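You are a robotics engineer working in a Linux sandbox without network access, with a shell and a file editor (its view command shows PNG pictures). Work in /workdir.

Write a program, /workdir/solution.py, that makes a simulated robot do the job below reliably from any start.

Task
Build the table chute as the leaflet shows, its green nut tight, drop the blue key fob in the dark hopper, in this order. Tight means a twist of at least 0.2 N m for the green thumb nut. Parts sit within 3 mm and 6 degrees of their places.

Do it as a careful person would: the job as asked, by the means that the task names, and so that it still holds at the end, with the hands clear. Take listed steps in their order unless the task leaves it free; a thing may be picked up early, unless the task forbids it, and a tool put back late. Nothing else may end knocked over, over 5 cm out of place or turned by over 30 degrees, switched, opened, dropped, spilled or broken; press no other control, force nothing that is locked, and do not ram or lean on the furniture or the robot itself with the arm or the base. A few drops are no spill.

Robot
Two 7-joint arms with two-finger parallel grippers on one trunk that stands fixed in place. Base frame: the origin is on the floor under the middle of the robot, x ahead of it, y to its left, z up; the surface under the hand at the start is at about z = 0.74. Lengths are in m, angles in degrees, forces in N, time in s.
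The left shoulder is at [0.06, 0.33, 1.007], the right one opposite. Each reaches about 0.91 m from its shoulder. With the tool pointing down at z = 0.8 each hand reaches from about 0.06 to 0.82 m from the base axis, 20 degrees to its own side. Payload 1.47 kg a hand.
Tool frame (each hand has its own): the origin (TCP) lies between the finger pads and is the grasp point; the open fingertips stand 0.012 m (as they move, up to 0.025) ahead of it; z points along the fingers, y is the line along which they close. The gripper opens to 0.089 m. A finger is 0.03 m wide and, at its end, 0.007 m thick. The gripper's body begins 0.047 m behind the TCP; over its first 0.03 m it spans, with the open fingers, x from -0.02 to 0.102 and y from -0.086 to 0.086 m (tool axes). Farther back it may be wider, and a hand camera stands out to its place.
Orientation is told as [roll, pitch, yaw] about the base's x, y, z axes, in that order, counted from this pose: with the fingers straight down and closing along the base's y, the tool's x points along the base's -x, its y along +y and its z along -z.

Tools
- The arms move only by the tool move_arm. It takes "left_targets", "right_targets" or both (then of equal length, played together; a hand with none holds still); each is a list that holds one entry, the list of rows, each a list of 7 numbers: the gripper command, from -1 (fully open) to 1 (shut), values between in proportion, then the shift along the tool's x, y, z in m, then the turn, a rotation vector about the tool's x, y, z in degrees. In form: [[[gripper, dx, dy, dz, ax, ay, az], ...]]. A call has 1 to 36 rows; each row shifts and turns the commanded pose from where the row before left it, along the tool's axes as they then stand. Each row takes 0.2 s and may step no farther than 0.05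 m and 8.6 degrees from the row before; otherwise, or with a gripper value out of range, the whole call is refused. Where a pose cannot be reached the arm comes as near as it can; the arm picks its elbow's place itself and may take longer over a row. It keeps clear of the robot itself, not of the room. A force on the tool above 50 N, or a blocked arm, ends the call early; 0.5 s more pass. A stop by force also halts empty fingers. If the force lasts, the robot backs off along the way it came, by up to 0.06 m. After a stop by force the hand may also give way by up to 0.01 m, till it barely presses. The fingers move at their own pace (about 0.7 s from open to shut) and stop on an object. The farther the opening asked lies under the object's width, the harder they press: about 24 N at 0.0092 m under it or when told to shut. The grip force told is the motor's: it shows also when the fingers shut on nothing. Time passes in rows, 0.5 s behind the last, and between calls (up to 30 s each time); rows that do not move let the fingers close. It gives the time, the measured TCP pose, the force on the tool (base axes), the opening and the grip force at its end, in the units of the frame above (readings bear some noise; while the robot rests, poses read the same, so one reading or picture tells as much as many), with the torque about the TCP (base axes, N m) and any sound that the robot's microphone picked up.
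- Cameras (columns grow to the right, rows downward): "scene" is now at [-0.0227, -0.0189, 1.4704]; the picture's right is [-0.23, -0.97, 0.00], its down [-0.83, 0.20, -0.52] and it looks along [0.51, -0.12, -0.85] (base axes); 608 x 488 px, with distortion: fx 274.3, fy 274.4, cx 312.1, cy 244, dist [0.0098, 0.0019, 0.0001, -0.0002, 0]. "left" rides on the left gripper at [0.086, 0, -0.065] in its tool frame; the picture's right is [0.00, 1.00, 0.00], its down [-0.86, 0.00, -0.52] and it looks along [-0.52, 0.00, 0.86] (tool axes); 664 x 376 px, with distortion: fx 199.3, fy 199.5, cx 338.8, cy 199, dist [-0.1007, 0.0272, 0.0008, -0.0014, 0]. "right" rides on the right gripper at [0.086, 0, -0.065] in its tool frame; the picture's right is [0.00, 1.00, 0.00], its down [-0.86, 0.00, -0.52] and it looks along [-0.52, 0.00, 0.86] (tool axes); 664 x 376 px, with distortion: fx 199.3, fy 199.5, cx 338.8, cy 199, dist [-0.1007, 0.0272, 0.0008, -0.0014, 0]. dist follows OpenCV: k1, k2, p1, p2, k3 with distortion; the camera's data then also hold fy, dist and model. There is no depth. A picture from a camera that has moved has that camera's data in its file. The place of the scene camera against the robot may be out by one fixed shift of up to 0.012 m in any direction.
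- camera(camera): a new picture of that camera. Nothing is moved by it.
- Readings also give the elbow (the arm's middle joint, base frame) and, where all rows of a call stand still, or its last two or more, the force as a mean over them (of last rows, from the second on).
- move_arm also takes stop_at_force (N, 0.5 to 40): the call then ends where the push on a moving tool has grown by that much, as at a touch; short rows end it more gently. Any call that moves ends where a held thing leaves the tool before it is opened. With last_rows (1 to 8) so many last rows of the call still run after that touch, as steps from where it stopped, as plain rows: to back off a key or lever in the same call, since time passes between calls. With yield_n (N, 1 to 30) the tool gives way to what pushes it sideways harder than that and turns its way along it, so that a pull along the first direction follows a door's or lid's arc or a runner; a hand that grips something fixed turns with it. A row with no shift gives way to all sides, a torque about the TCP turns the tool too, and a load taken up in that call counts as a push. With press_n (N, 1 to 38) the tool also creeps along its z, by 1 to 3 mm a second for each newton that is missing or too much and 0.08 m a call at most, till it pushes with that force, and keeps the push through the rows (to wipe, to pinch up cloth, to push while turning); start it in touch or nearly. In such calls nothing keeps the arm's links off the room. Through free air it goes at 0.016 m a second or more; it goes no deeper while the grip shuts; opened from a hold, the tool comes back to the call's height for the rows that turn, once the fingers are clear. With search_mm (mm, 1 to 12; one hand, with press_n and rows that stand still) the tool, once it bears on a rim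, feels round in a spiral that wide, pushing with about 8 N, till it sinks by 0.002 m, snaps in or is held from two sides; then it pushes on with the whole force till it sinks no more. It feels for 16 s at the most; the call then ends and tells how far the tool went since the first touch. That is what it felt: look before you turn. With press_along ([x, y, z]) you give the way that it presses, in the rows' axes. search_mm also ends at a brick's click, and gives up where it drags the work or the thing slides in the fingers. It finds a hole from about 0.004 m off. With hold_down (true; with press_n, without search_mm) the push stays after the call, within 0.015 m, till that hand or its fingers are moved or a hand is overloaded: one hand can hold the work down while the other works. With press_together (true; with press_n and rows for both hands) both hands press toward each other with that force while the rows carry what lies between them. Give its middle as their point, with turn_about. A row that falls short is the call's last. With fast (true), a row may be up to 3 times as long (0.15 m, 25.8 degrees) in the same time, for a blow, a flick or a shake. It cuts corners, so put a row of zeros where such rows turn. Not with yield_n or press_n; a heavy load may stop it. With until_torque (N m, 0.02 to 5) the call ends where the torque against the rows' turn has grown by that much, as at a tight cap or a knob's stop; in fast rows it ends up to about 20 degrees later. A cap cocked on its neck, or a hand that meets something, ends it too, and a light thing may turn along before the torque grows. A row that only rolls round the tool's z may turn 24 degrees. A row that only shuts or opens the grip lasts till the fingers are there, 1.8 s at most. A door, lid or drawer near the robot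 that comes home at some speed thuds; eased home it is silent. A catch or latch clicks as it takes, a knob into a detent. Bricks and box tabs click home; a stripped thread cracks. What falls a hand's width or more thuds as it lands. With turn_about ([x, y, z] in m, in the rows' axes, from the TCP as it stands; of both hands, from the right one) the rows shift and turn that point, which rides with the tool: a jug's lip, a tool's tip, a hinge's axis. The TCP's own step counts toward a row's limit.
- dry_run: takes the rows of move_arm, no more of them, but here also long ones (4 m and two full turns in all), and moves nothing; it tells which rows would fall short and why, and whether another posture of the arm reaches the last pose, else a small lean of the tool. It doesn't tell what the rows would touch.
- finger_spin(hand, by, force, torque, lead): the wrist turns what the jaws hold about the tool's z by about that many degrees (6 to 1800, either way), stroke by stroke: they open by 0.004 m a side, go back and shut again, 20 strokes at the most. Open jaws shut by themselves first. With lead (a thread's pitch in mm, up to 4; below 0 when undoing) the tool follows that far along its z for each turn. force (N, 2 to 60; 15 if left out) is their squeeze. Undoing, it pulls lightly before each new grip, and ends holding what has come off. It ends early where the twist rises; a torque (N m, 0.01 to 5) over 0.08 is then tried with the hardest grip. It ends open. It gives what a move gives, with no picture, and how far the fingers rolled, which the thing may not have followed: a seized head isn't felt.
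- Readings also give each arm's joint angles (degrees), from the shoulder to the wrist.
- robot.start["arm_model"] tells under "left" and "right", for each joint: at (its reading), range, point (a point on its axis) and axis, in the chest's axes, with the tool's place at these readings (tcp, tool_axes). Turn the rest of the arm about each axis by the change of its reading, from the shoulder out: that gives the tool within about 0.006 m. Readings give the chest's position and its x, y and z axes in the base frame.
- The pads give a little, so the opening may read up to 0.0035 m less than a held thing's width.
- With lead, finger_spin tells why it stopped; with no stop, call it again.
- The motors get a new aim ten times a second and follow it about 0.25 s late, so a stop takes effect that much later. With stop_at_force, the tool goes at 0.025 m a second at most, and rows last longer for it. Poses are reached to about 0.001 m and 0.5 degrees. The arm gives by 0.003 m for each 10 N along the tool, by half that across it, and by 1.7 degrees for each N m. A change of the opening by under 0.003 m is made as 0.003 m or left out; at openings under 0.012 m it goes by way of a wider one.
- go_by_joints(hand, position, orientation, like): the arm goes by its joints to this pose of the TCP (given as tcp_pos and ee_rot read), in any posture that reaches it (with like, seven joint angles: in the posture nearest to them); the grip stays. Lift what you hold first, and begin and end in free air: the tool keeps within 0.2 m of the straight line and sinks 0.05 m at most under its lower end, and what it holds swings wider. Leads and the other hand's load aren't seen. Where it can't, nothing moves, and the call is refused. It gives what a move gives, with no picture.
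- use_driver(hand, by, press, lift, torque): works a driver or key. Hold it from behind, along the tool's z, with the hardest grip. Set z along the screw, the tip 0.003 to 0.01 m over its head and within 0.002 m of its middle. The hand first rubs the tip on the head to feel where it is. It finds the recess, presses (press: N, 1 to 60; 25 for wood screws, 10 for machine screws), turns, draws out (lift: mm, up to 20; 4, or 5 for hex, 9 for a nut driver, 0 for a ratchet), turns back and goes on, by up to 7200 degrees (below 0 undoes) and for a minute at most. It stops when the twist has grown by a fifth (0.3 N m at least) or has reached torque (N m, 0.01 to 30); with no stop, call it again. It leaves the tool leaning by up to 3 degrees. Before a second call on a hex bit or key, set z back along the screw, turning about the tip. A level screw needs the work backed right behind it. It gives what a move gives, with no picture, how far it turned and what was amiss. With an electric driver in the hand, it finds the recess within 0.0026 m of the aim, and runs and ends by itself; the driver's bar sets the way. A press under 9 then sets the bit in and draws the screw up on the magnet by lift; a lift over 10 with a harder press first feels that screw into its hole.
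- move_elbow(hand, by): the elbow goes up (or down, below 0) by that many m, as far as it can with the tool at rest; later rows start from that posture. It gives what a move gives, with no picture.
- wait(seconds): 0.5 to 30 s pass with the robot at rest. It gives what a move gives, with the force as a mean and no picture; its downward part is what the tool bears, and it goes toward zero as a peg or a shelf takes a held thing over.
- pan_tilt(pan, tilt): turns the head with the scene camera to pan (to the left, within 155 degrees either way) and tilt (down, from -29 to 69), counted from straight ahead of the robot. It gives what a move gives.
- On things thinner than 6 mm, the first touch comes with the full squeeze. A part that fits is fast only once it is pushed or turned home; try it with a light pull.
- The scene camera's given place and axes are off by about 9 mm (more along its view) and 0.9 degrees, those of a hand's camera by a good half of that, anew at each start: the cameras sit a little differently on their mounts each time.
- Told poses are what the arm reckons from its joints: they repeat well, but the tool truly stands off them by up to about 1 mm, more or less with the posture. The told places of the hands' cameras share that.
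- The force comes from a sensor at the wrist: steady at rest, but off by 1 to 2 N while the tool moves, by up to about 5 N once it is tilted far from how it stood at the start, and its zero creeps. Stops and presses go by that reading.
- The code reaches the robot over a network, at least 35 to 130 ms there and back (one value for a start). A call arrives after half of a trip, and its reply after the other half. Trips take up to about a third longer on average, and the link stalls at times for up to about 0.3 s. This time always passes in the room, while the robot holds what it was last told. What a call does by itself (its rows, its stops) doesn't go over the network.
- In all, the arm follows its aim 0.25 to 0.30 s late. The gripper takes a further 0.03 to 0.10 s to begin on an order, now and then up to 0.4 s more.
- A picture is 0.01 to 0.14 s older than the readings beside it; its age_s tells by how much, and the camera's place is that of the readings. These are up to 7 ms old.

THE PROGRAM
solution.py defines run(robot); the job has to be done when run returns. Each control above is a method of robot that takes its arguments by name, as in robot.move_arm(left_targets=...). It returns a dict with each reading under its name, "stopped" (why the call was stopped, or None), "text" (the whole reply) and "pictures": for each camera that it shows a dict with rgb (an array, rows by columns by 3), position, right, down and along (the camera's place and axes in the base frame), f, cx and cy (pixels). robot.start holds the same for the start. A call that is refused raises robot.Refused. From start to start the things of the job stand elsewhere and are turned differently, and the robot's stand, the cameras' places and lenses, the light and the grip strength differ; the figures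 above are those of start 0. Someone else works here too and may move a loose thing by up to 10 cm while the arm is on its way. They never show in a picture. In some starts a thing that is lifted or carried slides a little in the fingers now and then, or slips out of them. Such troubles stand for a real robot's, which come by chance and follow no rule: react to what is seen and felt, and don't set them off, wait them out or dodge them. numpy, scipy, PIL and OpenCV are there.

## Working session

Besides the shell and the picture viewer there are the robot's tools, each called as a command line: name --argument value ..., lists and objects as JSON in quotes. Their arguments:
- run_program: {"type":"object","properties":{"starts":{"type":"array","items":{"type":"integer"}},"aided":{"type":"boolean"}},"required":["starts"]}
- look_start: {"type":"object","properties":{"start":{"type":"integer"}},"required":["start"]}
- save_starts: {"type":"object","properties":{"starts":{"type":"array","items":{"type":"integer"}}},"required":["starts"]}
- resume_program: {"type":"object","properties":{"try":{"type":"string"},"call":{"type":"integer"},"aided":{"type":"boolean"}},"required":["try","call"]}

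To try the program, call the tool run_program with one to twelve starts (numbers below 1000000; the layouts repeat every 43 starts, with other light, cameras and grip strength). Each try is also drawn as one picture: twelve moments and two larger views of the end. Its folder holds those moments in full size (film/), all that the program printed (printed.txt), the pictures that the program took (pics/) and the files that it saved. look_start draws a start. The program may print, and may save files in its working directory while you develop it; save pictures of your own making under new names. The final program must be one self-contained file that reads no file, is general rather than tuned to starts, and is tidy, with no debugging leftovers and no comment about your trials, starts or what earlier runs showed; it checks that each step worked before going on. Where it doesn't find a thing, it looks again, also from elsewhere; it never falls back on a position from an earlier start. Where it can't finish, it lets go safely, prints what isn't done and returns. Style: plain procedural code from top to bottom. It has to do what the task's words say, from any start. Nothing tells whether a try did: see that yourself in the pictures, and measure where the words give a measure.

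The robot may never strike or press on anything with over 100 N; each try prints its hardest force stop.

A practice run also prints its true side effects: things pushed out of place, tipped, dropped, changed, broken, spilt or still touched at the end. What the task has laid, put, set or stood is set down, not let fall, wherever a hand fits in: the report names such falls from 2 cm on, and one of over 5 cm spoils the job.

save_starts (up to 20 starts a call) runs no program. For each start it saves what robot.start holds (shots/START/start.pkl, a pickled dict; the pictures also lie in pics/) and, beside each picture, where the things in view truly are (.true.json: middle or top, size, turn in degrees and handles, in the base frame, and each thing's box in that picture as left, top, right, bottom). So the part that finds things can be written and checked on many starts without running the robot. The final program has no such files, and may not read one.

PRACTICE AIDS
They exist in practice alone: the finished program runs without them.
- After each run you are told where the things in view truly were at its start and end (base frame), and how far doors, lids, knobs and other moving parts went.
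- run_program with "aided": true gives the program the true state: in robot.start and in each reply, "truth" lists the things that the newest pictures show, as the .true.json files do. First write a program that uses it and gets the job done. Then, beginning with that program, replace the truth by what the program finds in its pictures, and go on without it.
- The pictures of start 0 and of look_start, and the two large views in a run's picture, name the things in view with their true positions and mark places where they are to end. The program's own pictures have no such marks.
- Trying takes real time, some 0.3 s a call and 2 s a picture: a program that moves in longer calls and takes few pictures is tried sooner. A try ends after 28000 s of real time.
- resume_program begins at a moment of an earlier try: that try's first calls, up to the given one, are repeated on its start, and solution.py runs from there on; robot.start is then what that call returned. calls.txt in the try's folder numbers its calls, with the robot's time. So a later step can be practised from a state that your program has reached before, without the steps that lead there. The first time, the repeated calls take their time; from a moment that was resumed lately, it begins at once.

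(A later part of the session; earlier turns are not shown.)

run_program --starts '[4,9,17,22]' --aided true

```text
start 4: the program ran to its end; ended at 1555 s after 676 calls; force stops 3, the hardest at 94 N; side effects: slide hopper is still touched; picture: runs/019_start4/film.png
truly, at the start (base frame, m): short pillar middle [0.453, -0.036, 0.781], turned 99.0 degrees; low slide section middle [0.426, 0.194, 0.774], turned -113.0 degrees; medium pillar middle [0.548, 0.271, 0.797], turned -90.0 degrees; medium slide section middle [0.428, 0.327, 0.777], turned -101.0 degrees; tall pillar middle [0.548, 0.331, 0.818], turned -90.0 degrees; high-walled slide section middle [0.303, 0.25, 0.781], turned 71.0 degrees; dark hopper middle [0.486, -0.366, 0.762], turned -120.0 degrees; green sign middle [0.304, -0.313, 0.763], turned -92.0 degrees; orange dish guard middle [0.321, -0.496, 0.745], turned 97.0 degrees; green thumb nut middle [0.533, -0.543, 0.747], turned -120.0 degrees; blue key fob middle [0.308, -0.17, 0.755], turned -92.0 degrees; dark hopper top [0.462, -0.352, 0.754], turned -120.0 degrees; pillar board middle [0.548, 0.271, 0.751], turned -90.0 degrees; chute leaflet middle [0.735, -0.124, 0.873], turned -100.0 degrees; clear dish middle [0.44, -0.166, 0.772], turned -90.0 degrees; print board middle [0.306, -0.245, 0.751], turned -92.0 degrees
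truly, at the end (base frame, m): low slide section middle [0.426, 0.194, 0.774], turned -113.0 degrees; medium pillar middle [0.548, 0.271, 0.797], turned -90.0 degrees; medium slide section middle [0.428, 0.327, 0.777], turned -101.0 degrees; tall pillar middle [0.548, 0.331, 0.818], turned -90.0 degrees; high-walled slide section middle [0.303, 0.25, 0.781], turned 71.0 degrees; dark hopper middle [0.155, -0.193, 0.992], turned -31.0 degrees; green sign middle [0.255, -0.253, 0.746], turned -93.0 degrees; orange dish guard middle [0.321, -0.496, 0.745], turned 97.0 degrees; blue key fob middle [0.308, -0.175, 0.755], turned -92.0 degrees; print board middle [0.306, -0.251, 0.751], turned -92.0 degrees; clear dish middle [0.44, -0.166, 0.772], turned -90.0 degrees
FAILED nut
ne 987, in sightings
    for ground in likely_spots(name, views, stance, near):
                  ~~~~~~~~~~~~^^^^^^^^^^^^^^^^^^^^^^^^^^^
  File "solution.py", line 971, in likely_spots
    return [ground_under(spot) for spot in coloured_spots(views, COLOURS[name], size[:2].mean(), size[2], near)]
                                           ~~~~~~~~~~~~~~^^^^^^^^^^^^^^^^^^^^^^^^^^^^^^^^^^^^^^^^^^^^^^^^^^^^^^
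  File "solution.py", line 868, in coloured_spots
    votes = (total / weight).reshape(shape)
            ^^^^^^^^^^^^^^^^^^^^^^^^
AttributeError: 'float' object has no attribute 'reshape'

start 9: the program ran to its end; ended at 1927 s after 982 calls; force stops 0; side effects: none; picture: runs/019_start9/film.png
truly, at the start (base frame, m): short pillar middle [0.497, 0.283, 0.773], turned 87.0 degrees; low slide section middle [0.66, 0.132, 0.774], turned -77.0 degrees; medium pillar middle [0.765, 0.281, 0.797], turned -98.0 degrees; medium slide section middle [0.615, 0.258, 0.777], turned -88.0 degrees; tall pillar middle [0.774, 0.34, 0.818], turned -98.0 degrees; high-walled slide section middle [0.774, 0.102, 0.781], turned -17.0 degrees; dark hopper middle [0.719, -0.335, 0.762], turned -50.0 degrees; green sign middle [0.495, -0.445, 0.763], turned -84.0 degrees; orange dish guard middle [0.556, -0.38, 0.748], turned -89.0 degrees; green thumb nut middle [0.742, -0.504, 0.747], turned 172.0 degrees; blue key fob middle [0.48, -0.303, 0.755], turned -84.0 degrees; dark hopper top [0.697, -0.353, 0.754], turned -50.0 degrees
truly, at the end (base frame, m): short pillar middle [0.497, 0.283, 0.773], turned 87.0 degrees; low slide section middle [0.66, 0.132, 0.774], turned -77.0 degrees; medium pillar middle [0.765, 0.281, 0.797], turned -98.0 degrees; medium slide section middle [0.615, 0.258, 0.777], turned -88.0 degrees; tall pillar middle [0.774, 0.34, 0.818], turned -98.0 degrees; high-walled slide section middle [0.774, 0.102, 0.781], turned -17.0 degrees; dark hopper middle [0.667, 0.012, 0.981], turned -90.0 degrees; green sign middle [0.592, -0.053, 0.765], turned -90.0 degrees; orange dish guard middle [0.556, -0.38, 0.748], turned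 -89.0 degrees; green thumb nut middle [0.722, 0.013, 0.984], turned -137.0 degrees; blue key fob middle [0.626, -0.021, 0.751], turned 32.0 degrees; dark hopper top [0.64, 0.012, 0.97], turned -90.0 degrees
FAILED nut

start 17: the program ran to its end; ended at 960 s after 380 calls; force stops 0; side effects: none; picture: runs/019_start17/film.png
truly, at the start (base frame, m): short pillar middle [0.414, 0.143, 0.773], turned 35.0 degrees; low slide section middle [0.51, 0.157, 0.774], turned -67.0 degrees; medium pillar middle [0.676, 0.289, 0.797], turned -103.0 degrees; medium slide section middle [0.54, 0.355, 0.777], turned -59.0 degrees; tall pillar middle [0.689, 0.347, 0.818], turned -103.0 degrees; high-walled slide section middle [0.419, 0.322, 0.781], turned -134.0 degrees; dark hopper middle [0.667, -0.396, 0.762], turned 67.0 degrees; green sign middle [0.419, -0.427, 0.763], turned -92.0 degrees; orange dish guard middle [0.651, -0.19, 0.752], turned -125.0 degrees; green thumb nut middle [0.51, -0.434, 0.747], turned 67.0 degrees; blue key fob middle [0.424, -0.284, 0.755], turned -92.0 degrees; dark hopper top [0.693, -0.407, 0.754], turned 67.0 degrees; clear dish middle [0.442, -0.024, 0.768], turned 123.0 degrees; print board middle [0.421, -0.359, 0.751], turned -92.0 degrees
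truly, at the end (base frame, m): 
FAILED nut
FAILED sign
FAILED fob

start 22: the program ran to its end; ended at 1269 s after 684 calls; force stops 0; side effects: slide sign on the floor; picture: runs/019_start22/film.png
truly, at the start (base frame, m): short pillar middle [0.502, 0.217, 0.773], turned -127.0 degrees; low slide section middle [0.526, 0.128, 0.774], turned -92.0 degrees; medium pillar middle [0.656, 0.192, 0.797], turned -67.0 degrees; medium slide section middle [0.412, 0.126, 0.777], turned -85.0 degrees; tall pillar middle [0.633, 0.248, 0.818], turned -67.0 degrees; high-walled slide section middle [0.422, 0.242, 0.781], turned -178.0 degrees; dark hopper middle [0.585, -0.409, 0.762], turned 90.0 degrees; green sign middle [0.373, -0.416, 0.763], turned -104.0 degrees; orange dish guard middle [0.313, -0.106, 0.737], turned -92.0 degrees; green thumb nut middle [0.523, -0.582, 0.747], turned 100.0 degrees; blue key fob middle [0.406, -0.277, 0.755], turned -104.0 degrees; dark hopper top [0.613, -0.409, 0.754], turned 90.0 degrees; clear dish middle [0.54, -0.216, 0.772], turned -90.0 degrees; print board middle [0.389, -0.35, 0.751], turned -104.0 degrees
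truly, at the end (base frame, m): short pillar middle [0.502, 0.217, 0.773], turned -127.0 degrees; low slide section middle [0.589, 0.099, 0.774], turned -103.0 degrees; medium pillar middle [0.656, 0.192, 0.797], turned -67.0 degrees; medium slide section middle [0.412, 0.126, 0.777], turned -85.0 degrees; tall pillar middle [0.633, 0.248, 0.818], turned -67.0 degrees; high-walled slide section middle [0.422, 0.242, 0.781], turned -178.0 degrees; dark hopper middle [0.567, 0.013, 0.981], turned -90.0 degrees; orange dish guard middle [0.313, -0.106, 0.737], turned -92.0 degrees; green thumb nut middle [0.621, 0.012, 0.984], turned 159.0 degrees; blue key fob middle [0.54, 0.014, 0.771], turned 90.0 degrees; dark hopper top [0.54, 0.013, 0.97], turned -90.0 degrees
FAILED nut
FAILED sign
```

```bash
cd /workdir; N=45 python3 dev/sum.py 019_start4 190;  N=45 python3 dev/sum.py 019_start17 190
```

```text
019_start17 calls 380 t 960.3 aim 1.1 
  66 #MOVED dark hopper [0.619, 0.062, 0.984] -90.0 -> [0.617, 0.062, 0.981] -90.0 5
  93 = search_near True true [ 487. -189. 747.] tilt 0 err [-0.7 2.1 -0.5] tilt 0
  113 #SLID green thumb nut [ 0.8 -10. -1.9] gravity [0.9 0. 0.4] tilt 90 90
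  126 = search_near True true [491. 51. 754.] tilt 90 err [ 0.7 0.1 -0.4] tilt 90 cpu1
  126 = next_move <SHOVE dish left c0.1 tilt 0 by [-15.9 -23.1 0. ]> cpu55
  126 shove <SHOVE dish left c0.1 tilt 0 by [-15.9 -23.1 0. ]>
  133 #MOVED clear dish [0.442, -0.024, 0.767] 123.0 -> [0.421, -0.053, 0.764] 121.0 0
  135 = follow False sup 0.42
  135 = next_move <nut left c43.3 w27 tilt 10/25 cam 73/90 open 47/47> TABLE [ 430. -179. 751.1] cpu47
  157 #MOVED green thumb nut [0.43, -0.184, 0.755] -163.0 -> [0.432, -0.171, 0.747] -144.0 180
  172 = search_near True true [ 432. -171. 747.] tilt 180 err [-0.4 2.5 -0.5] tilt 0
  193 #MOVED dark hopper [0.617, 0.062, 0.981] -90.0 -> [0.618, 0.062, 0.984] -90.0 0
  194 #MOVED dark hopper [0.618, 0.062, 0.984] -90.0 -> [0.617, 0.062, 0.981] -90.0 4
  195 #MOVED dark hopper [0.617, 0.062, 0.981] -90.0 -> [0.618, 0.062, 0.984] -90.0 0
  198 = start_thread False
  199 = goal_for_held <nut left c2.8 w27 tilt 10/10 cam -75/-0 open 47/47>
  211 = start_thread False
  212 = goal_for_held <nut left c3.6 w27 tilt 10/10 cam -75/-30 open 47/47>
  222 #MOVED dark hopper [0.617, 0.062, 0.981] -90.0 -> [0.618, 0.063, 0.984] -90.0 0
  223 #MOVED dark hopper [0.618, 0.063, 0.984] -90.0 -> [0.617, 0.062, 0.981] -90.0 4
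  224 = start_thread False
  225 = goal_for_held <nut left c1.1 w27 tilt 10/10 cam -75/-30 open 47/47> TABLE [445.5 95.7 740. ]
  236 = put again cpu3
  256 #MOVED dark hopper [0.617, 0.062, 0.981] -90.0 -> [0.618, 0.062, 0.984] -90.0 0
  257 #MOVED dark hopper [0.618, 0.062, 0.984] -90.0 -> [0.617, 0.062, 0.981] -90.0 4
  261 = start_thread False
  262 = goal_for_held <nut left c4.9 w27 tilt 10/10 cam -75/120 open 47/39>
  270 #MOVED dark hopper [0.617, 0.062, 0.981] -90.0 -> [0.618, 0.062, 0.984] -90.0 0
  271 #MOVED dark hopper [0.618, 0.062, 0.984] -90.0 -> [0.617, 0.062, 0.981] -90.0 4
  272 #MOVED dark hopper [0.617, 0.062, 0.981] -90.0 -> [0.618, 0.062, 0.984] -90.0 0
  275 = start_thread False
  276 = goal_for_held <nut left c5.2 w27 tilt 10/10 cam -75/-150 open 47/47>
  278 !REFUSED go_by_joints it found no way there; nothing moved 279
  280 #SLID green thumb nut [ 0. 0.6 -4. ] gravity [ 0. -0.2 1. ] tilt 180 167
  282 !REFUSED go_by_joints it found no way there; nothing moved
  287 = has_slid True held[-0.8 -0.2 -3.3 0. -0.9 -0. ]
  287 = goal_for_held None cpu1
  300 = search_near True true [671. 62. 984.] tilt 175 err [ 1.2 0.2 -0.2] tilt 1
  321 = start_thread False
  322 = goal_for_held <nut left c6.9 w27 tilt 10/10 cam -90/150 open 47/47>
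  324 !REFUSED go_by_joints it found no way there; nothing moved 325 328
  341 = start_thread False
  342 = goal_for_held <nut left c8.0 w27 tilt 10/10 cam -90/120 open 47/39>
  355 = start_thread False
  356 = goal_for_held <nut left c1.2 w27 tilt 10/10 cam -90/0 open 47/47> TABLE [445.5 95.7 740. ]
  ...
  380 = park False
  380 = take again
  380 #FAILED fob
  380 = park FalseTraceback (most recent call last):
  File "/workdir/dev/sum.py", line 17, in <module>
    print(d[5:],'calls',L[-2].split()[0],'t',L[-2].split()[1],'aim',' '.join(miss),tw);print('\n'.join(o[:N]+(['  ...']+o[-4:] if len(o)>N else [])))
                        ~~~~~~~~~~~~~^^^
IndexError: list index out of range
```

```bash
cd /workdir && N=45 python3 dev/sum.py 019_start9 190;  N=45 python3 dev/sum.py 019_start22 190; cat /tmp/r1.txt | grep -c . ; grep -B0 "NONE\|NOROUTE\|Error" /tmp/r1.txt | cut -c1-150
```

```text
019_start9 calls 982 t 1927.0 aim 0.4 0.7 nut False M0.01
  64 #MOVED dark hopper [0.669, 0.012, 0.984] -90.0 -> [0.667, 0.013, 0.981] -90.0 4
  82 #SLID green thumb nut [-3.3 -2. 3.8] gravity [ 0.8 -0. 0.7] tilt 90 90
  92 = search_near True true [ 528. -207. 754.] tilt 90 err [ 0.2 0.1 -0.4] tilt 90 cpu1
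  92 = next_move <nut right c42.7 w27 tilt 10/25 cam 73/-0 open 47/47> TABLE [ 470.9 -195.5 751.1] cpu67
  110 #MOVED green thumb nut [0.467, -0.195, 0.755] 71.0 -> [0.478, -0.195, 0.747] 54.0 180
  120 = search_near True true [ 478. -195. 747.] tilt 180 err [ 0.6 1. -0.5] tilt 0
  144 #MOVED dark hopper [0.667, 0.013, 0.981] -90.0 -> [0.668, 0.013, 0.984] -91.0 0
  145 #MOVED dark hopper [0.668, 0.013, 0.984] -91.0 -> [0.667, 0.012, 0.981] -90.0 4
  146 = start_thread False
  147 = goal_for_held <nut left c8.6 w27 tilt 20/20 cam -60/-45 open 47/47>
  154 #MOVED dark hopper [0.667, 0.012, 0.981] -90.0 -> [0.668, 0.012, 0.984] -90.0 0
  155 #MOVED dark hopper [0.668, 0.012, 0.984] -90.0 -> [0.667, 0.012, 0.981] -90.0 4
  159 = start_thread False
  160 = goal_for_held <nut left c9.5 w27 tilt 20/20 cam -60/-15 open 47/47>
  172 = start_thread False
  173 = goal_for_held <nut left c1.9 w27 tilt 20/20 cam -60/-60 open 47/47> TABLE [ 465.6 -195.5 740. ]
  184 = put again cpu2
  211 = start_thread False
  212 = goal_for_held <nut right c6.9 w27 tilt 30/30 cam 150/15 open 47/47>
  219 #MOVED dark hopper [0.667, 0.012, 0.981] -90.0 -> [0.668, 0.012, 0.984] -90.0 0
  220 #MOVED dark hopper [0.668, 0.012, 0.984] -90.0 -> [0.667, 0.012, 0.981] -90.0 4
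  224 = start_thread False
  225 = goal_for_held <nut right c5.1 w27 tilt 30/30 cam 150/75 open 47/39>
  233 #MOVED dark hopper [0.667, 0.012, 0.981] -90.0 -> [0.668, 0.012, 0.984] -90.0 0
  234 #MOVED dark hopper [0.668, 0.012, 0.984] -90.0 -> [0.667, 0.012, 0.981] -90.0 4
  238 = start_thread False
  239 = goal_for_held <nut right c2.0 w27 tilt 30/30 cam 150/150 open 47/47> TABLE [ 465.6 -195.5 740. ]
  250 = put again cpu2
  270 #MOVED dark hopper [0.667, 0.012, 0.981] -90.0 -> [0.668, 0.012, 0.984] -90.0 1
  271 #MOVED dark hopper [0.668, 0.012, 0.984] -90.0 -> [0.667, 0.012, 0.981] -90.0 4
  275 = start_thread False
  276 = goal_for_held <nut left c2.0 w27 tilt 20/20 cam 30/30 open 47/47> TABLE [480.7 104.5 740. ]
  287 = put again cpu2
  298 !REFUSED go_by_joints it found no way there; nothing moved
  311 = start_thread False
  312 = goal_for_held <nut left c2.6 w27 tilt 30/30 cam -150/-150 open 47/47> TABLE [480.7 104.5 740. ]
  323 = put again cpu2
  334 !REFUSED go_by_joints it found no way there; nothing moved 336
  344 #MOVED dark hopper [0.667, 0.012, 0.981] -90.0 -> [0.668, 0.013, 0.984] -90.0 0
  345 #MOVED dark hopper [0.668, 0.013, 0.984] -90.0 -> [0.667, 0.012, 0.981] -90.0 4
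  349 = start_thread False
  350 = goal_for_held <nut left c10.4 w27 tilt 30/30 cam 30/-150 open 47/47>
  355 #MOVED dark hopper [0.667, 0.012, 0.981] -90.0 -> [0.668, 0.013, 0.984] -90.0 1
  356 #MOVED dark hopper [0.668, 0.013, 0.984] -90.0 -> [0.667, 0.012, 0.981] -90.0 4
  357 #MOVED dark hopper [0.667, 0.012, 0.981] -90.0 -> [0.668, 0.012, 0.984] -90.0 0
  ...
  924 = search_near True true [ 506. -293. 755.] tilt 90 err [0.1 1.2 0.3] tilt 0 cpu7
  944 = search_near True true [ 428. -290. 743.] tilt 180 err [ 0.7 0.4 -0.2] tilt 90 cpu7
  944 = next_move <fob right c16.2 w45 tilt 0/0 cam -6/90 open 65/65> TABLE [ 465.6 -186.2 742.8] cpu18
  962 = put again
019_start22 calls 684 t 1269.4 aim 0.7 nut False M0.01
  60 = has_slid True held[ 0.1 1.7 -0.5 -0. 0.4 0. ]
  60 = goal_for_held <hopper right c0.9 w32 tilt 10/10 cam -90/180 open 52/52>
  68 #MOVED dark hopper [0.569, 0.012, 0.984] -91.0 -> [0.567, 0.012, 0.981] -90.0 5
  84 #MOVED clear dish [0.54, -0.216, 0.772] -90.0 -> [0.536, -0.211, 0.778] -86.0 4
  88 #MOVED clear dish [0.536, -0.209, 0.775] -85.0 -> [0.538, -0.213, 0.772] -85.0 0
  97 = search_near True true [ 403. -154. 747.] tilt 0 err [ 0.3 0.8 -0.5] tilt 0 cpu1
  131 = search_near True true [481. 108. 747.] tilt 180 err [ 0.9 0.2 -0.5] tilt 0 cpu1
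  131 = next_move <low section left c1.4 w56 tilt 20/20 cam 88/-90 open 76/76> TABLE [350.8 4.4 740. ] cpu9
  134 #MOVED low slide section [0.526, 0.128, 0.774] -91.0 -> [0.547, 0.118, 0.774] -92.0 0
  135 #MOVED low slide section [0.547, 0.118, 0.774] -92.0 -> [0.56, 0.112, 0.774] -97.0 0
  135 = follow False sup 0.23
  135 = take lost
  136 #MOVED low slide section [0.56, 0.112, 0.774] -97.0 -> [0.589, 0.099, 0.774] -103.0 0
  146 = search_near True true [589. 99. 774.] tilt 0 err [ 0.6 -1.5 0.1] tilt 0 cpu4
  168 #MOVED dark hopper [0.567, 0.012, 0.981] -90.0 -> [0.568, 0.012, 0.984] -89.0 0
  169 #MOVED dark hopper [0.568, 0.012, 0.984] -89.0 -> [0.567, 0.012, 0.981] -90.0 4
  170 = start_thread False
  171 = goal_for_held <nut left c2.5 w27 tilt 10/10 cam -15/-0 open 47/47>
  181 #MOVED dark hopper [0.567, 0.012, 0.981] -90.0 -> [0.568, 0.012, 0.984] -90.0 0
  182 #MOVED dark hopper [0.568, 0.012, 0.984] -90.0 -> [0.567, 0.012, 0.981] -90.0 4
  183 = start_thread False
  184 = goal_for_held <nut left c2.7 w27 tilt 10/10 cam -15/-30 open 47/47>
  194 #MOVED dark hopper [0.567, 0.012, 0.981] -90.0 -> [0.568, 0.012, 0.984] -90.0 0
  195 #MOVED dark hopper [0.568, 0.012, 0.984] -90.0 -> [0.567, 0.012, 0.981] -90.0 4
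  196 = start_thread False
  197 = goal_for_held <nut left c1.1 w27 tilt 10/10 cam -15/-15 open 47/47> TABLE [501.1 124. 740. ]
  208 = put again cpu3
  228 #MOVED dark hopper [0.567, 0.012, 0.981] -90.0 -> [0.568, 0.012, 0.984] -90.0 0
  229 #MOVED dark hopper [0.568, 0.012, 0.984] -90.0 -> [0.567, 0.012, 0.981] -90.0 4
  230 #MOVED dark hopper [0.567, 0.012, 0.981] -90.0 -> [0.568, 0.012, 0.984] -90.0 0
  233 = start_thread False
  234 = goal_for_held <nut right c3.0 w27 tilt 10/10 cam 15/30 open 47/47>
  241 #MOVED dark hopper [0.567, 0.012, 0.981] -90.0 -> [0.568, 0.012, 0.984] -90.0 0
  242 #MOVED dark hopper [0.568, 0.012, 0.984] -90.0 -> [0.567, 0.012, 0.981] -90.0 4
  243 #MOVED dark hopper [0.567, 0.012, 0.981] -90.0 -> [0.568, 0.012, 0.984] -90.0 0
  252 #MOVED dark hopper [0.567, 0.012, 0.981] -90.0 -> [0.568, 0.014, 0.983] -92.0 1
  253 #MOVED dark hopper [0.568, 0.014, 0.983] -92.0 -> [0.567, 0.012, 0.981] -90.0 4
  256 #MOVED dark hopper [0.567, 0.012, 0.981] -90.0 -> [0.568, 0.014, 0.983] -92.0 2
  257 #MOVED dark hopper [0.568, 0.014, 0.983] -92.0 -> [0.567, 0.012, 0.981] -90.0 4
  265 #MOVED dark hopper [0.567, 0.012, 0.981] -90.0 -> [0.568, 0.014, 0.983] -92.0 1
  266 #MOVED dark hopper [0.568, 0.014, 0.983] -92.0 -> [0.567, 0.012, 0.981] -90.0 4
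  274 #MOVED dark hopper [0.567, 0.012, 0.981] -90.0 -> [0.568, 0.014, 0.984] -92.0 0
  275 #MOVED dark hopper [0.568, 0.014, 0.984] -92.0 -> [0.567, 0.012, 0.981] -90.0 4
  282 #MOVED dark hopper [0.567, 0.012, 0.981] -90.0 -> [0.568, 0.014, 0.984] -92.0 0
  283 #MOVED dark hopper [0.568, 0.014, 0.984] -92.0 -> [0.567, 0.012, 0.981] -90.0 4
  ...
  623 = search_for False cpu12
  623 #FAILED sign
  643 = search_near True true [ 436. -182. 749.] tilt 90 err [ 0.1 -0.4 0.3] tilt 0 cpu2
  664 = search_near True true [ 551. -188. 756.] tilt 0 err [-0.6 -0.4 -1.9] tilt 90 cpu7
97
```

```bash
cd /workdir; ls; wc -l src/*.py; cat mk.sh; cat src/a_head.py src/b_solid.py src/c_arm.py
```

```text
data
dev
mk.sh
pics
runs
shots
solution.py
src
start0
view
    75 src/a_head.py
   115 src/b_solid.py
    92 src/c_arm.py
   176 src/d_models.py
   231 src/e_vision.py
    94 src/f_motion.py
   305 src/g_find.py
   468 src/h_plan.py
   153 src/i_route.py
   339 src/j_work.py
  2048 total
#!/bin/sh
cd /workdir && cat src/*.py $1 dev/tail.py > solution.py && python3 -c "import ast;ast.parse(open('solution.py').read())" && wc -l solution.py
"""Builds the table chute from its leaflet, tightens its nut and drops the key fob in its hopper.

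Every thing is a small solid model. The hand cameras fit these models to the edges in their
pictures, a planner picks grips that the arms reach without touching anything else, and each
part is felt home and then looked at before the next one is fetched.
"""
import cv2
import numpy as np
from scipy.optimize import linprog
from scipy.spatial import ConvexHull
from scipy.spatial.transform import Rotation

MM = 0.001
UP = np.array([0.0, 0.0, 1.0])
FINGERS_DOWN = np.diag([-1.0, 1.0, -1.0])
HANDS = ("left", "right")


# ---------------------------------------------------------------- poses (4 x 4 matrices)

def pose_of(place=(0, 0, 0), axes=None):
    pose = np.eye(4)
    pose[:3, 3] = place
    if axes is not None:
        pose[:3, :3] = axes
    return pose


def shift(x=0.0, y=0.0, z=0.0):
    return pose_of((x, y, z))


def turn(axis, degrees):
    c, s = np.cos(np.radians(degrees)), np.sin(np.radians(degrees))
    i, j = {"x": (1, 2), "y": (2, 0), "z": (0, 1)}[axis]
    pose = np.eye(4)
    pose[i, i], pose[i, j], pose[j, i], pose[j, j] = c, -s, s, c
    return pose


def inverse(pose):
    return pose_of(-pose[:3, :3].T @ pose[:3, 3], pose[:3, :3].T)


def carry(pose, points):
    return points @ pose[:3, :3].T + pose[:3, 3]


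def raised(pose, height):
    return shift(z=height) @ pose


def from_step(step):
    """The pose for a shift (m) followed by a rotation vector (rad)."""
    return pose_of(step[:3], cv2.Rodrigues(np.array(step[3:6], float))[0])


def to_step(pose):
    return np.r_[pose[:3, 3], Rotation.from_matrix(pose[:3, :3]).as_rotvec()]


def apart(a, b):
    """Distance (m) and angle (degrees) between two poses."""
    step = to_step(inverse(a) @ b)
    return np.linalg.norm(step[:3]), np.degrees(np.linalg.norm(step[3:]))


def heading(pose):
    return np.degrees(np.arctan2(pose[1, 0], pose[0, 0]))


def unit(vectors):
    return vectors / np.maximum(np.linalg.norm(vectors, axis=-1, keepdims=True), 1e-12)


# ---------------------------------------------------------------- solids: unions of convex pieces

def box(x0, x1, y0, y1, z0, z1):
    return np.array([(x, y, z) for x in (x0, x1) for y in (y0, y1) for z in (z0, z1)], float)


def upright(outline, z0, z1):
    return np.array([(x, y, z) for z in (z0, z1) for x, y in outline], float)


def sideways(profile, y0, y1):
    return np.array([(x, y, z) for y in (y0, y1) for x, z in profile], float)


def circle(radius, count, x=0.0, y=0.0):
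    angles = np.arange(count) * 2 * np.pi / count
    return np.c_[x + radius * np.cos(angles), y + radius * np.sin(angles)]


def cut_corners(x0, x1, y0, y1, cut):
    return [(x0 + cut, y0), (x1 - cut, y0), (x1, y0 + cut), (x1, y1 - cut),
            (x1 - cut, y1), (x0 + cut, y1), (x0, y1 - cut), (x0, y0 + cut)]


def walls(x, y, levels):
    """Four walls round (x, y). A level is (z, inner half x, inner half y, outer half x, outer half y)."""
    corners = [(1, 1), (-1, 1), (-1, -1), (1, -1), (1, 1)]
    return [np.array([(x + sx * level[k], y + sy * level[k + 1], level[0])
                      for sx, sy in corners[side:side + 2] for level in levels for k in (1, 3)])
            for side in range(4)]


def convex_piece(corners):
    """The planes of a convex piece, and its edges as (corner, corner, plane, plane)."""
    hull = ConvexHull(corners)
    planes, face_of = [], []
    for plane in hull.equations:
        same = [k for k, known in enumerate(planes) if plane[:3] @ known[:3] > 0.99995]
        if not same:
            planes.append(plane)
        face_of.append(same[0] if same else len(planes) - 1)
    edges = []
    for k, triangle in enumerate(hull.simplices):
        for corner, other in enumerate(hull.neighbors[k]):
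            if other > k and face_of[other] != face_of[k]:
                edges.append((*np.delete(triangle, corner), face_of[k], face_of[other]))
    return np.array(planes), edges


def depth_in(model, points):
    """How far each point lies outside the solid (below 0: inside)."""
    heights = points @ model["planes"][:, :3].T + model["planes"][:, 3]
    return np.maximum.reduceat(heights, model["first"], axis=1).min(axis=1)


def solid(pieces, spacing=2.0, marks=()):
    """A model from convex pieces (mm), with sample points along the edges that show.

    Marks are further lines on its faces, each as (one end, other end, the face's normal).
    """
    pieces = [piece * MM for piece in pieces]
    hulls = [convex_piece(piece) for piece in pieces]
    corners = np.vstack(pieces)
    middle = (corners.min(axis=0) + corners.max(axis=0)) / 2
    model = {"corners": corners, "middle": middle, "half": corners.max(axis=0) - middle,
             "radius": np.linalg.norm(corners - middle, axis=1).max(),
             "cuts": np.cumsum([len(piece) for piece in pieces[:-1]]),
             "planes": np.vstack([planes for planes, _ in hulls]),
             "first": np.cumsum([0] + [len(planes) for planes, _ in hulls[:-1]])}
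    lines = [(piece[a], piece[b], planes[left, :3], planes[right, :3], 0)
             for piece, (planes, edges) in zip(pieces, hulls) for a, b, left, right in edges]
    lines += [(np.array(a) * MM, np.array(b) * MM, normal, normal, 1) for a, b, normal in marks]
    rows = []
    for a, b, left, right, is_mark in lines:
        count = int(round(np.linalg.norm(b - a) / (spacing * MM)))
        rows += [np.r_[a + (k + 0.5) / count * (b - a), unit(b - a), left, right, is_mark] for k in range(count)]
    points, along, left, right, is_mark = np.split(np.array(rows), [3, 6, 9, 12], axis=1)
    is_mark = is_mark[:, 0] > 0
    shows, seam = np.zeros((2, len(points)), bool)
    for face, other in ((left, right), (right, left)):
        inward = 0.3 * MM * unit(face * np.sum(face * other, axis=1, keepdims=True) - other)
        above = 0.05 * MM * face
        bare = depth_in(model, points + inward + above) > 0
        flush = (depth_in(model, points - inward + above) > 0) & (depth_in(model, points - inward - above) < 0)
        shows |= bare
        seam |= bare & flush
    keep = np.flatnonzero(shows & ~seam | is_mark)
    keep = keep[np.sort(np.unique(np.round(points[keep] / (0.2 * MM)), axis=0, return_index=True)[1])]
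    model.update(points=points[keep], along=along[keep], left=left[keep], right=right[keep],
                 sharp=(is_mark | (np.sum(left * right, axis=1) < 0.85))[keep])
    return model


def hidden_by(model, eye, points):
    """Which points the solid hides from the eye; both are given in the solid's frame."""
    start = model["planes"][:, :3] @ eye + model["planes"][:, 3] + 0.1 * MM
    slope = (points - eye) @ model["planes"][:, :3].T
    slope[np.abs(slope) < 1e-12] = 1e-12
    reach = -start / slope
    enter = np.maximum.reduceat(np.where(slope < 0, reach, 0.0), model["first"], axis=1)
    leave = np.minimum.reduceat(np.where(slope > 0, reach, 1.0), model["first"], axis=1)
    return (enter < leave).any(axis=1)


def edges_seen(model, eye):
    """The edge samples that an eye in the solid's frame sees, and which of them are outlines."""
    sight = unit(eye - model["points"])
    left, right = np.sum(sight * model["left"], axis=1), np.sum(sight * model["right"], axis=1)
    outline = left * right < 0
    crease = (np.minimum(left, right) > 0.12) & model["sharp"]
    index = np.flatnonzero(outline | crease)
    index = index[~hidden_by(model, eye, model["points"][index])]
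    return index, outline[index]


# ---------------------------------------------------------------- the arms' geometry

def spins(axis, angles):
    """Rotation matrices about y or z for an array of angles (rad)."""
    c, s = np.cos(angles), np.sin(angles)
    out = np.zeros(np.shape(angles) + (3, 3))
    i, j, k = (2, 0, 1) if axis == "y" else (0, 1, 2)
    out[..., i, i], out[..., i, j], out[..., j, i], out[..., j, j], out[..., k, k] = c, -s, s, c, 1.0
    return out


def arm_geometry(start, hand):
    """The arm's joints and tool at zero joint angles, counted from its shoulder."""
    told = start["arm_model"][hand]
    moved, points, axes = np.eye(4), [], []
    for angle, point, axis in zip(told["at"], np.array(told["point"]), unit(np.array(told["axis"]))):
        points.append(carry(moved, point))
        axes.append(moved[:3, :3] @ axis)
        moved = moved @ shift(*point) @ from_step(np.r_[0, 0, 0, -np.radians(angle) * axis]) @ shift(*-point)
    in_plane = np.array([1.0, 0.0, 1.0])
    return {"shoulder": points[0] + start["chest position"], "signs": np.sign(np.sum(axes, axis=1)),
            "elbow": (points[3] - points[0]) * in_plane, "forearm": (points[5] - points[3]) * in_plane,
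            "reach": (carry(moved, np.array(told["tcp"])) - points[5]) * in_plane,
            "tool": np.round(moved[:3, :3] @ np.array(told["tool_axes"]).T), "range": np.array(told["range"])}


def arm_poses(arm, joints):
    """Tool poses, elbows and wrists for rows of joint angles."""
    a = np.radians(np.atleast_2d(joints)) * arm["signs"]
    upper = spins("z", a[:, 0]) @ spins("y", a[:, 1]) @ spins("z", a[:, 2])
    fore = upper @ spins("y", a[:, 3])
    palm = fore @ spins("z", a[:, 4]) @ spins("y", a[:, 5])
    elbows = arm["shoulder"] + upper @ arm["elbow"]
    wrists = elbows + fore @ arm["forearm"]
    tools = np.tile(np.eye(4), (len(a), 1, 1))
    tools[:, :3, :3] = palm @ spins("z", a[:, 6]) @ arm["tool"]
    tools[:, :3, 3] = wrists + palm @ arm["reach"]
    return tools, elbows, wrists


def all_postures(arm, tool):
    """Joint angles that reach the tool pose, solved in closed form for each angle of the last joint."""
    last = np.radians(np.arange(-170.0, 171.0, 2.0))
    palm = tool[:3, :3] @ arm["tool"].T @ spins("z", -last)
    wrist = tool[:3, 3] - palm @ arm["reach"] - arm["shoulder"]
    upper, fore = arm["elbow"], arm["forearm"]
    bend = (np.sum(wrist ** 2, axis=1) - upper @ upper - fore @ fore) / (2 * np.linalg.norm(upper) * np.linalg.norm(fore))
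    fourth = np.arccos(np.clip(bend, -1, 1)) + np.arctan2(upper[0], upper[2]) - np.arctan2(fore[0], fore[2])
    in_fore = spins("y", -fourth) @ upper + fore
    in_palm = np.einsum("nji,nj->ni", palm, wrist)
    sine = -in_palm[:, 1] / in_fore[:, 0]
    ok = (np.abs(bend) < 0.985) & (np.abs(sine) < 1)
    last, palm, fourth, in_fore, in_palm, sine = last[ok], palm[ok], fourth[ok], in_fore[ok], in_palm[ok], sine[ok]
    found = []
    for fifth in (np.arcsin(sine), np.pi - np.arcsin(sine)):
        sixth = np.arctan2(in_fore[:, 0] * np.cos(fifth), in_fore[:, 2]) - np.arctan2(in_palm[:, 0], in_palm[:, 2])
        top = palm @ spins("y", -sixth) @ spins("z", -fifth) @ spins("y", -fourth)
        for way in (1, -1):
            found.append(np.c_[np.arctan2(way * top[:, 1, 2], way * top[:, 0, 2]),
                               way * np.arccos(np.clip(top[:, 2, 2], -1, 1)),
                               np.arctan2(way * top[:, 2, 1], -way * top[:, 2, 0]), fourth, fifth, sixth, last])
    joints = (np.degrees(np.vstack(found)) * arm["signs"] + 180) % 360 - 180
    return joints[((joints > arm["range"][:, 0] + 5) & (joints < arm["range"][:, 1] - 5)).all(axis=1)]


def posture_costs(arm, joints):
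    """Low for an arm with its elbow up, away from the trunk, the other shoulder, its stops and from full stretch."""
    tools, elbows, wrists = arm_poses(arm, joints)
    to_shoulder = np.linalg.norm(tools[0, :3] @ (0.06, 0, -0.1, 1) - arm["shoulder"] * (1, -1, 1))
    slack = np.minimum(joints - arm["range"][:, 0], arm["range"][:, 1] - joints)
    cost = np.sum(np.maximum(30 - slack, 0) ** 2, axis=1) / 250
    cost += (joints[:, 2] / 60) ** 2 + (joints[:, 4] / 50) ** 2 + (joints[:, 0] / 150) ** 2
    cost += (np.maximum(50 - joints[:, 3], 0) / 12) ** 2 + (np.maximum(10 - joints[:, 5], 0) / 15) ** 2
    cost += (np.maximum(1.12 - elbows[:, 2], 0) / 0.03) ** 2 + (np.maximum(0.9 - wrists[:, 2], 0) / 0.03) ** 2
    cost += (np.maximum(0.22 - np.linalg.norm(elbows[:, :2], axis=1), 0) / 0.02) ** 2
    to_chest = np.linalg.norm(wrists - np.clip(wrists, (0.02, -0.33, 0), (0.02, 0.33, 1.0)), axis=1)
    cost += (np.maximum(0.17 - to_chest, 0) / 0.012) ** 2
    return cost + (max(0.27 - to_shoulder, 0) / 0.015) ** 2


def best_posture(arm, tool, near=None):
    """The easiest joint angles for a tool pose and their cost, or (None, inf)."""
    joints = all_postures(arm, tool)
    if not len(joints):
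        return None, np.inf
    cost = posture_costs(arm, joints)
    if near is not None:
        cost = cost + np.sum(((joints - near) / 60) ** 2, axis=1)
    best = np.argmin(cost)
    return (joints[best], cost[best]) if cost[best] < 12 else (None, np.inf)
```

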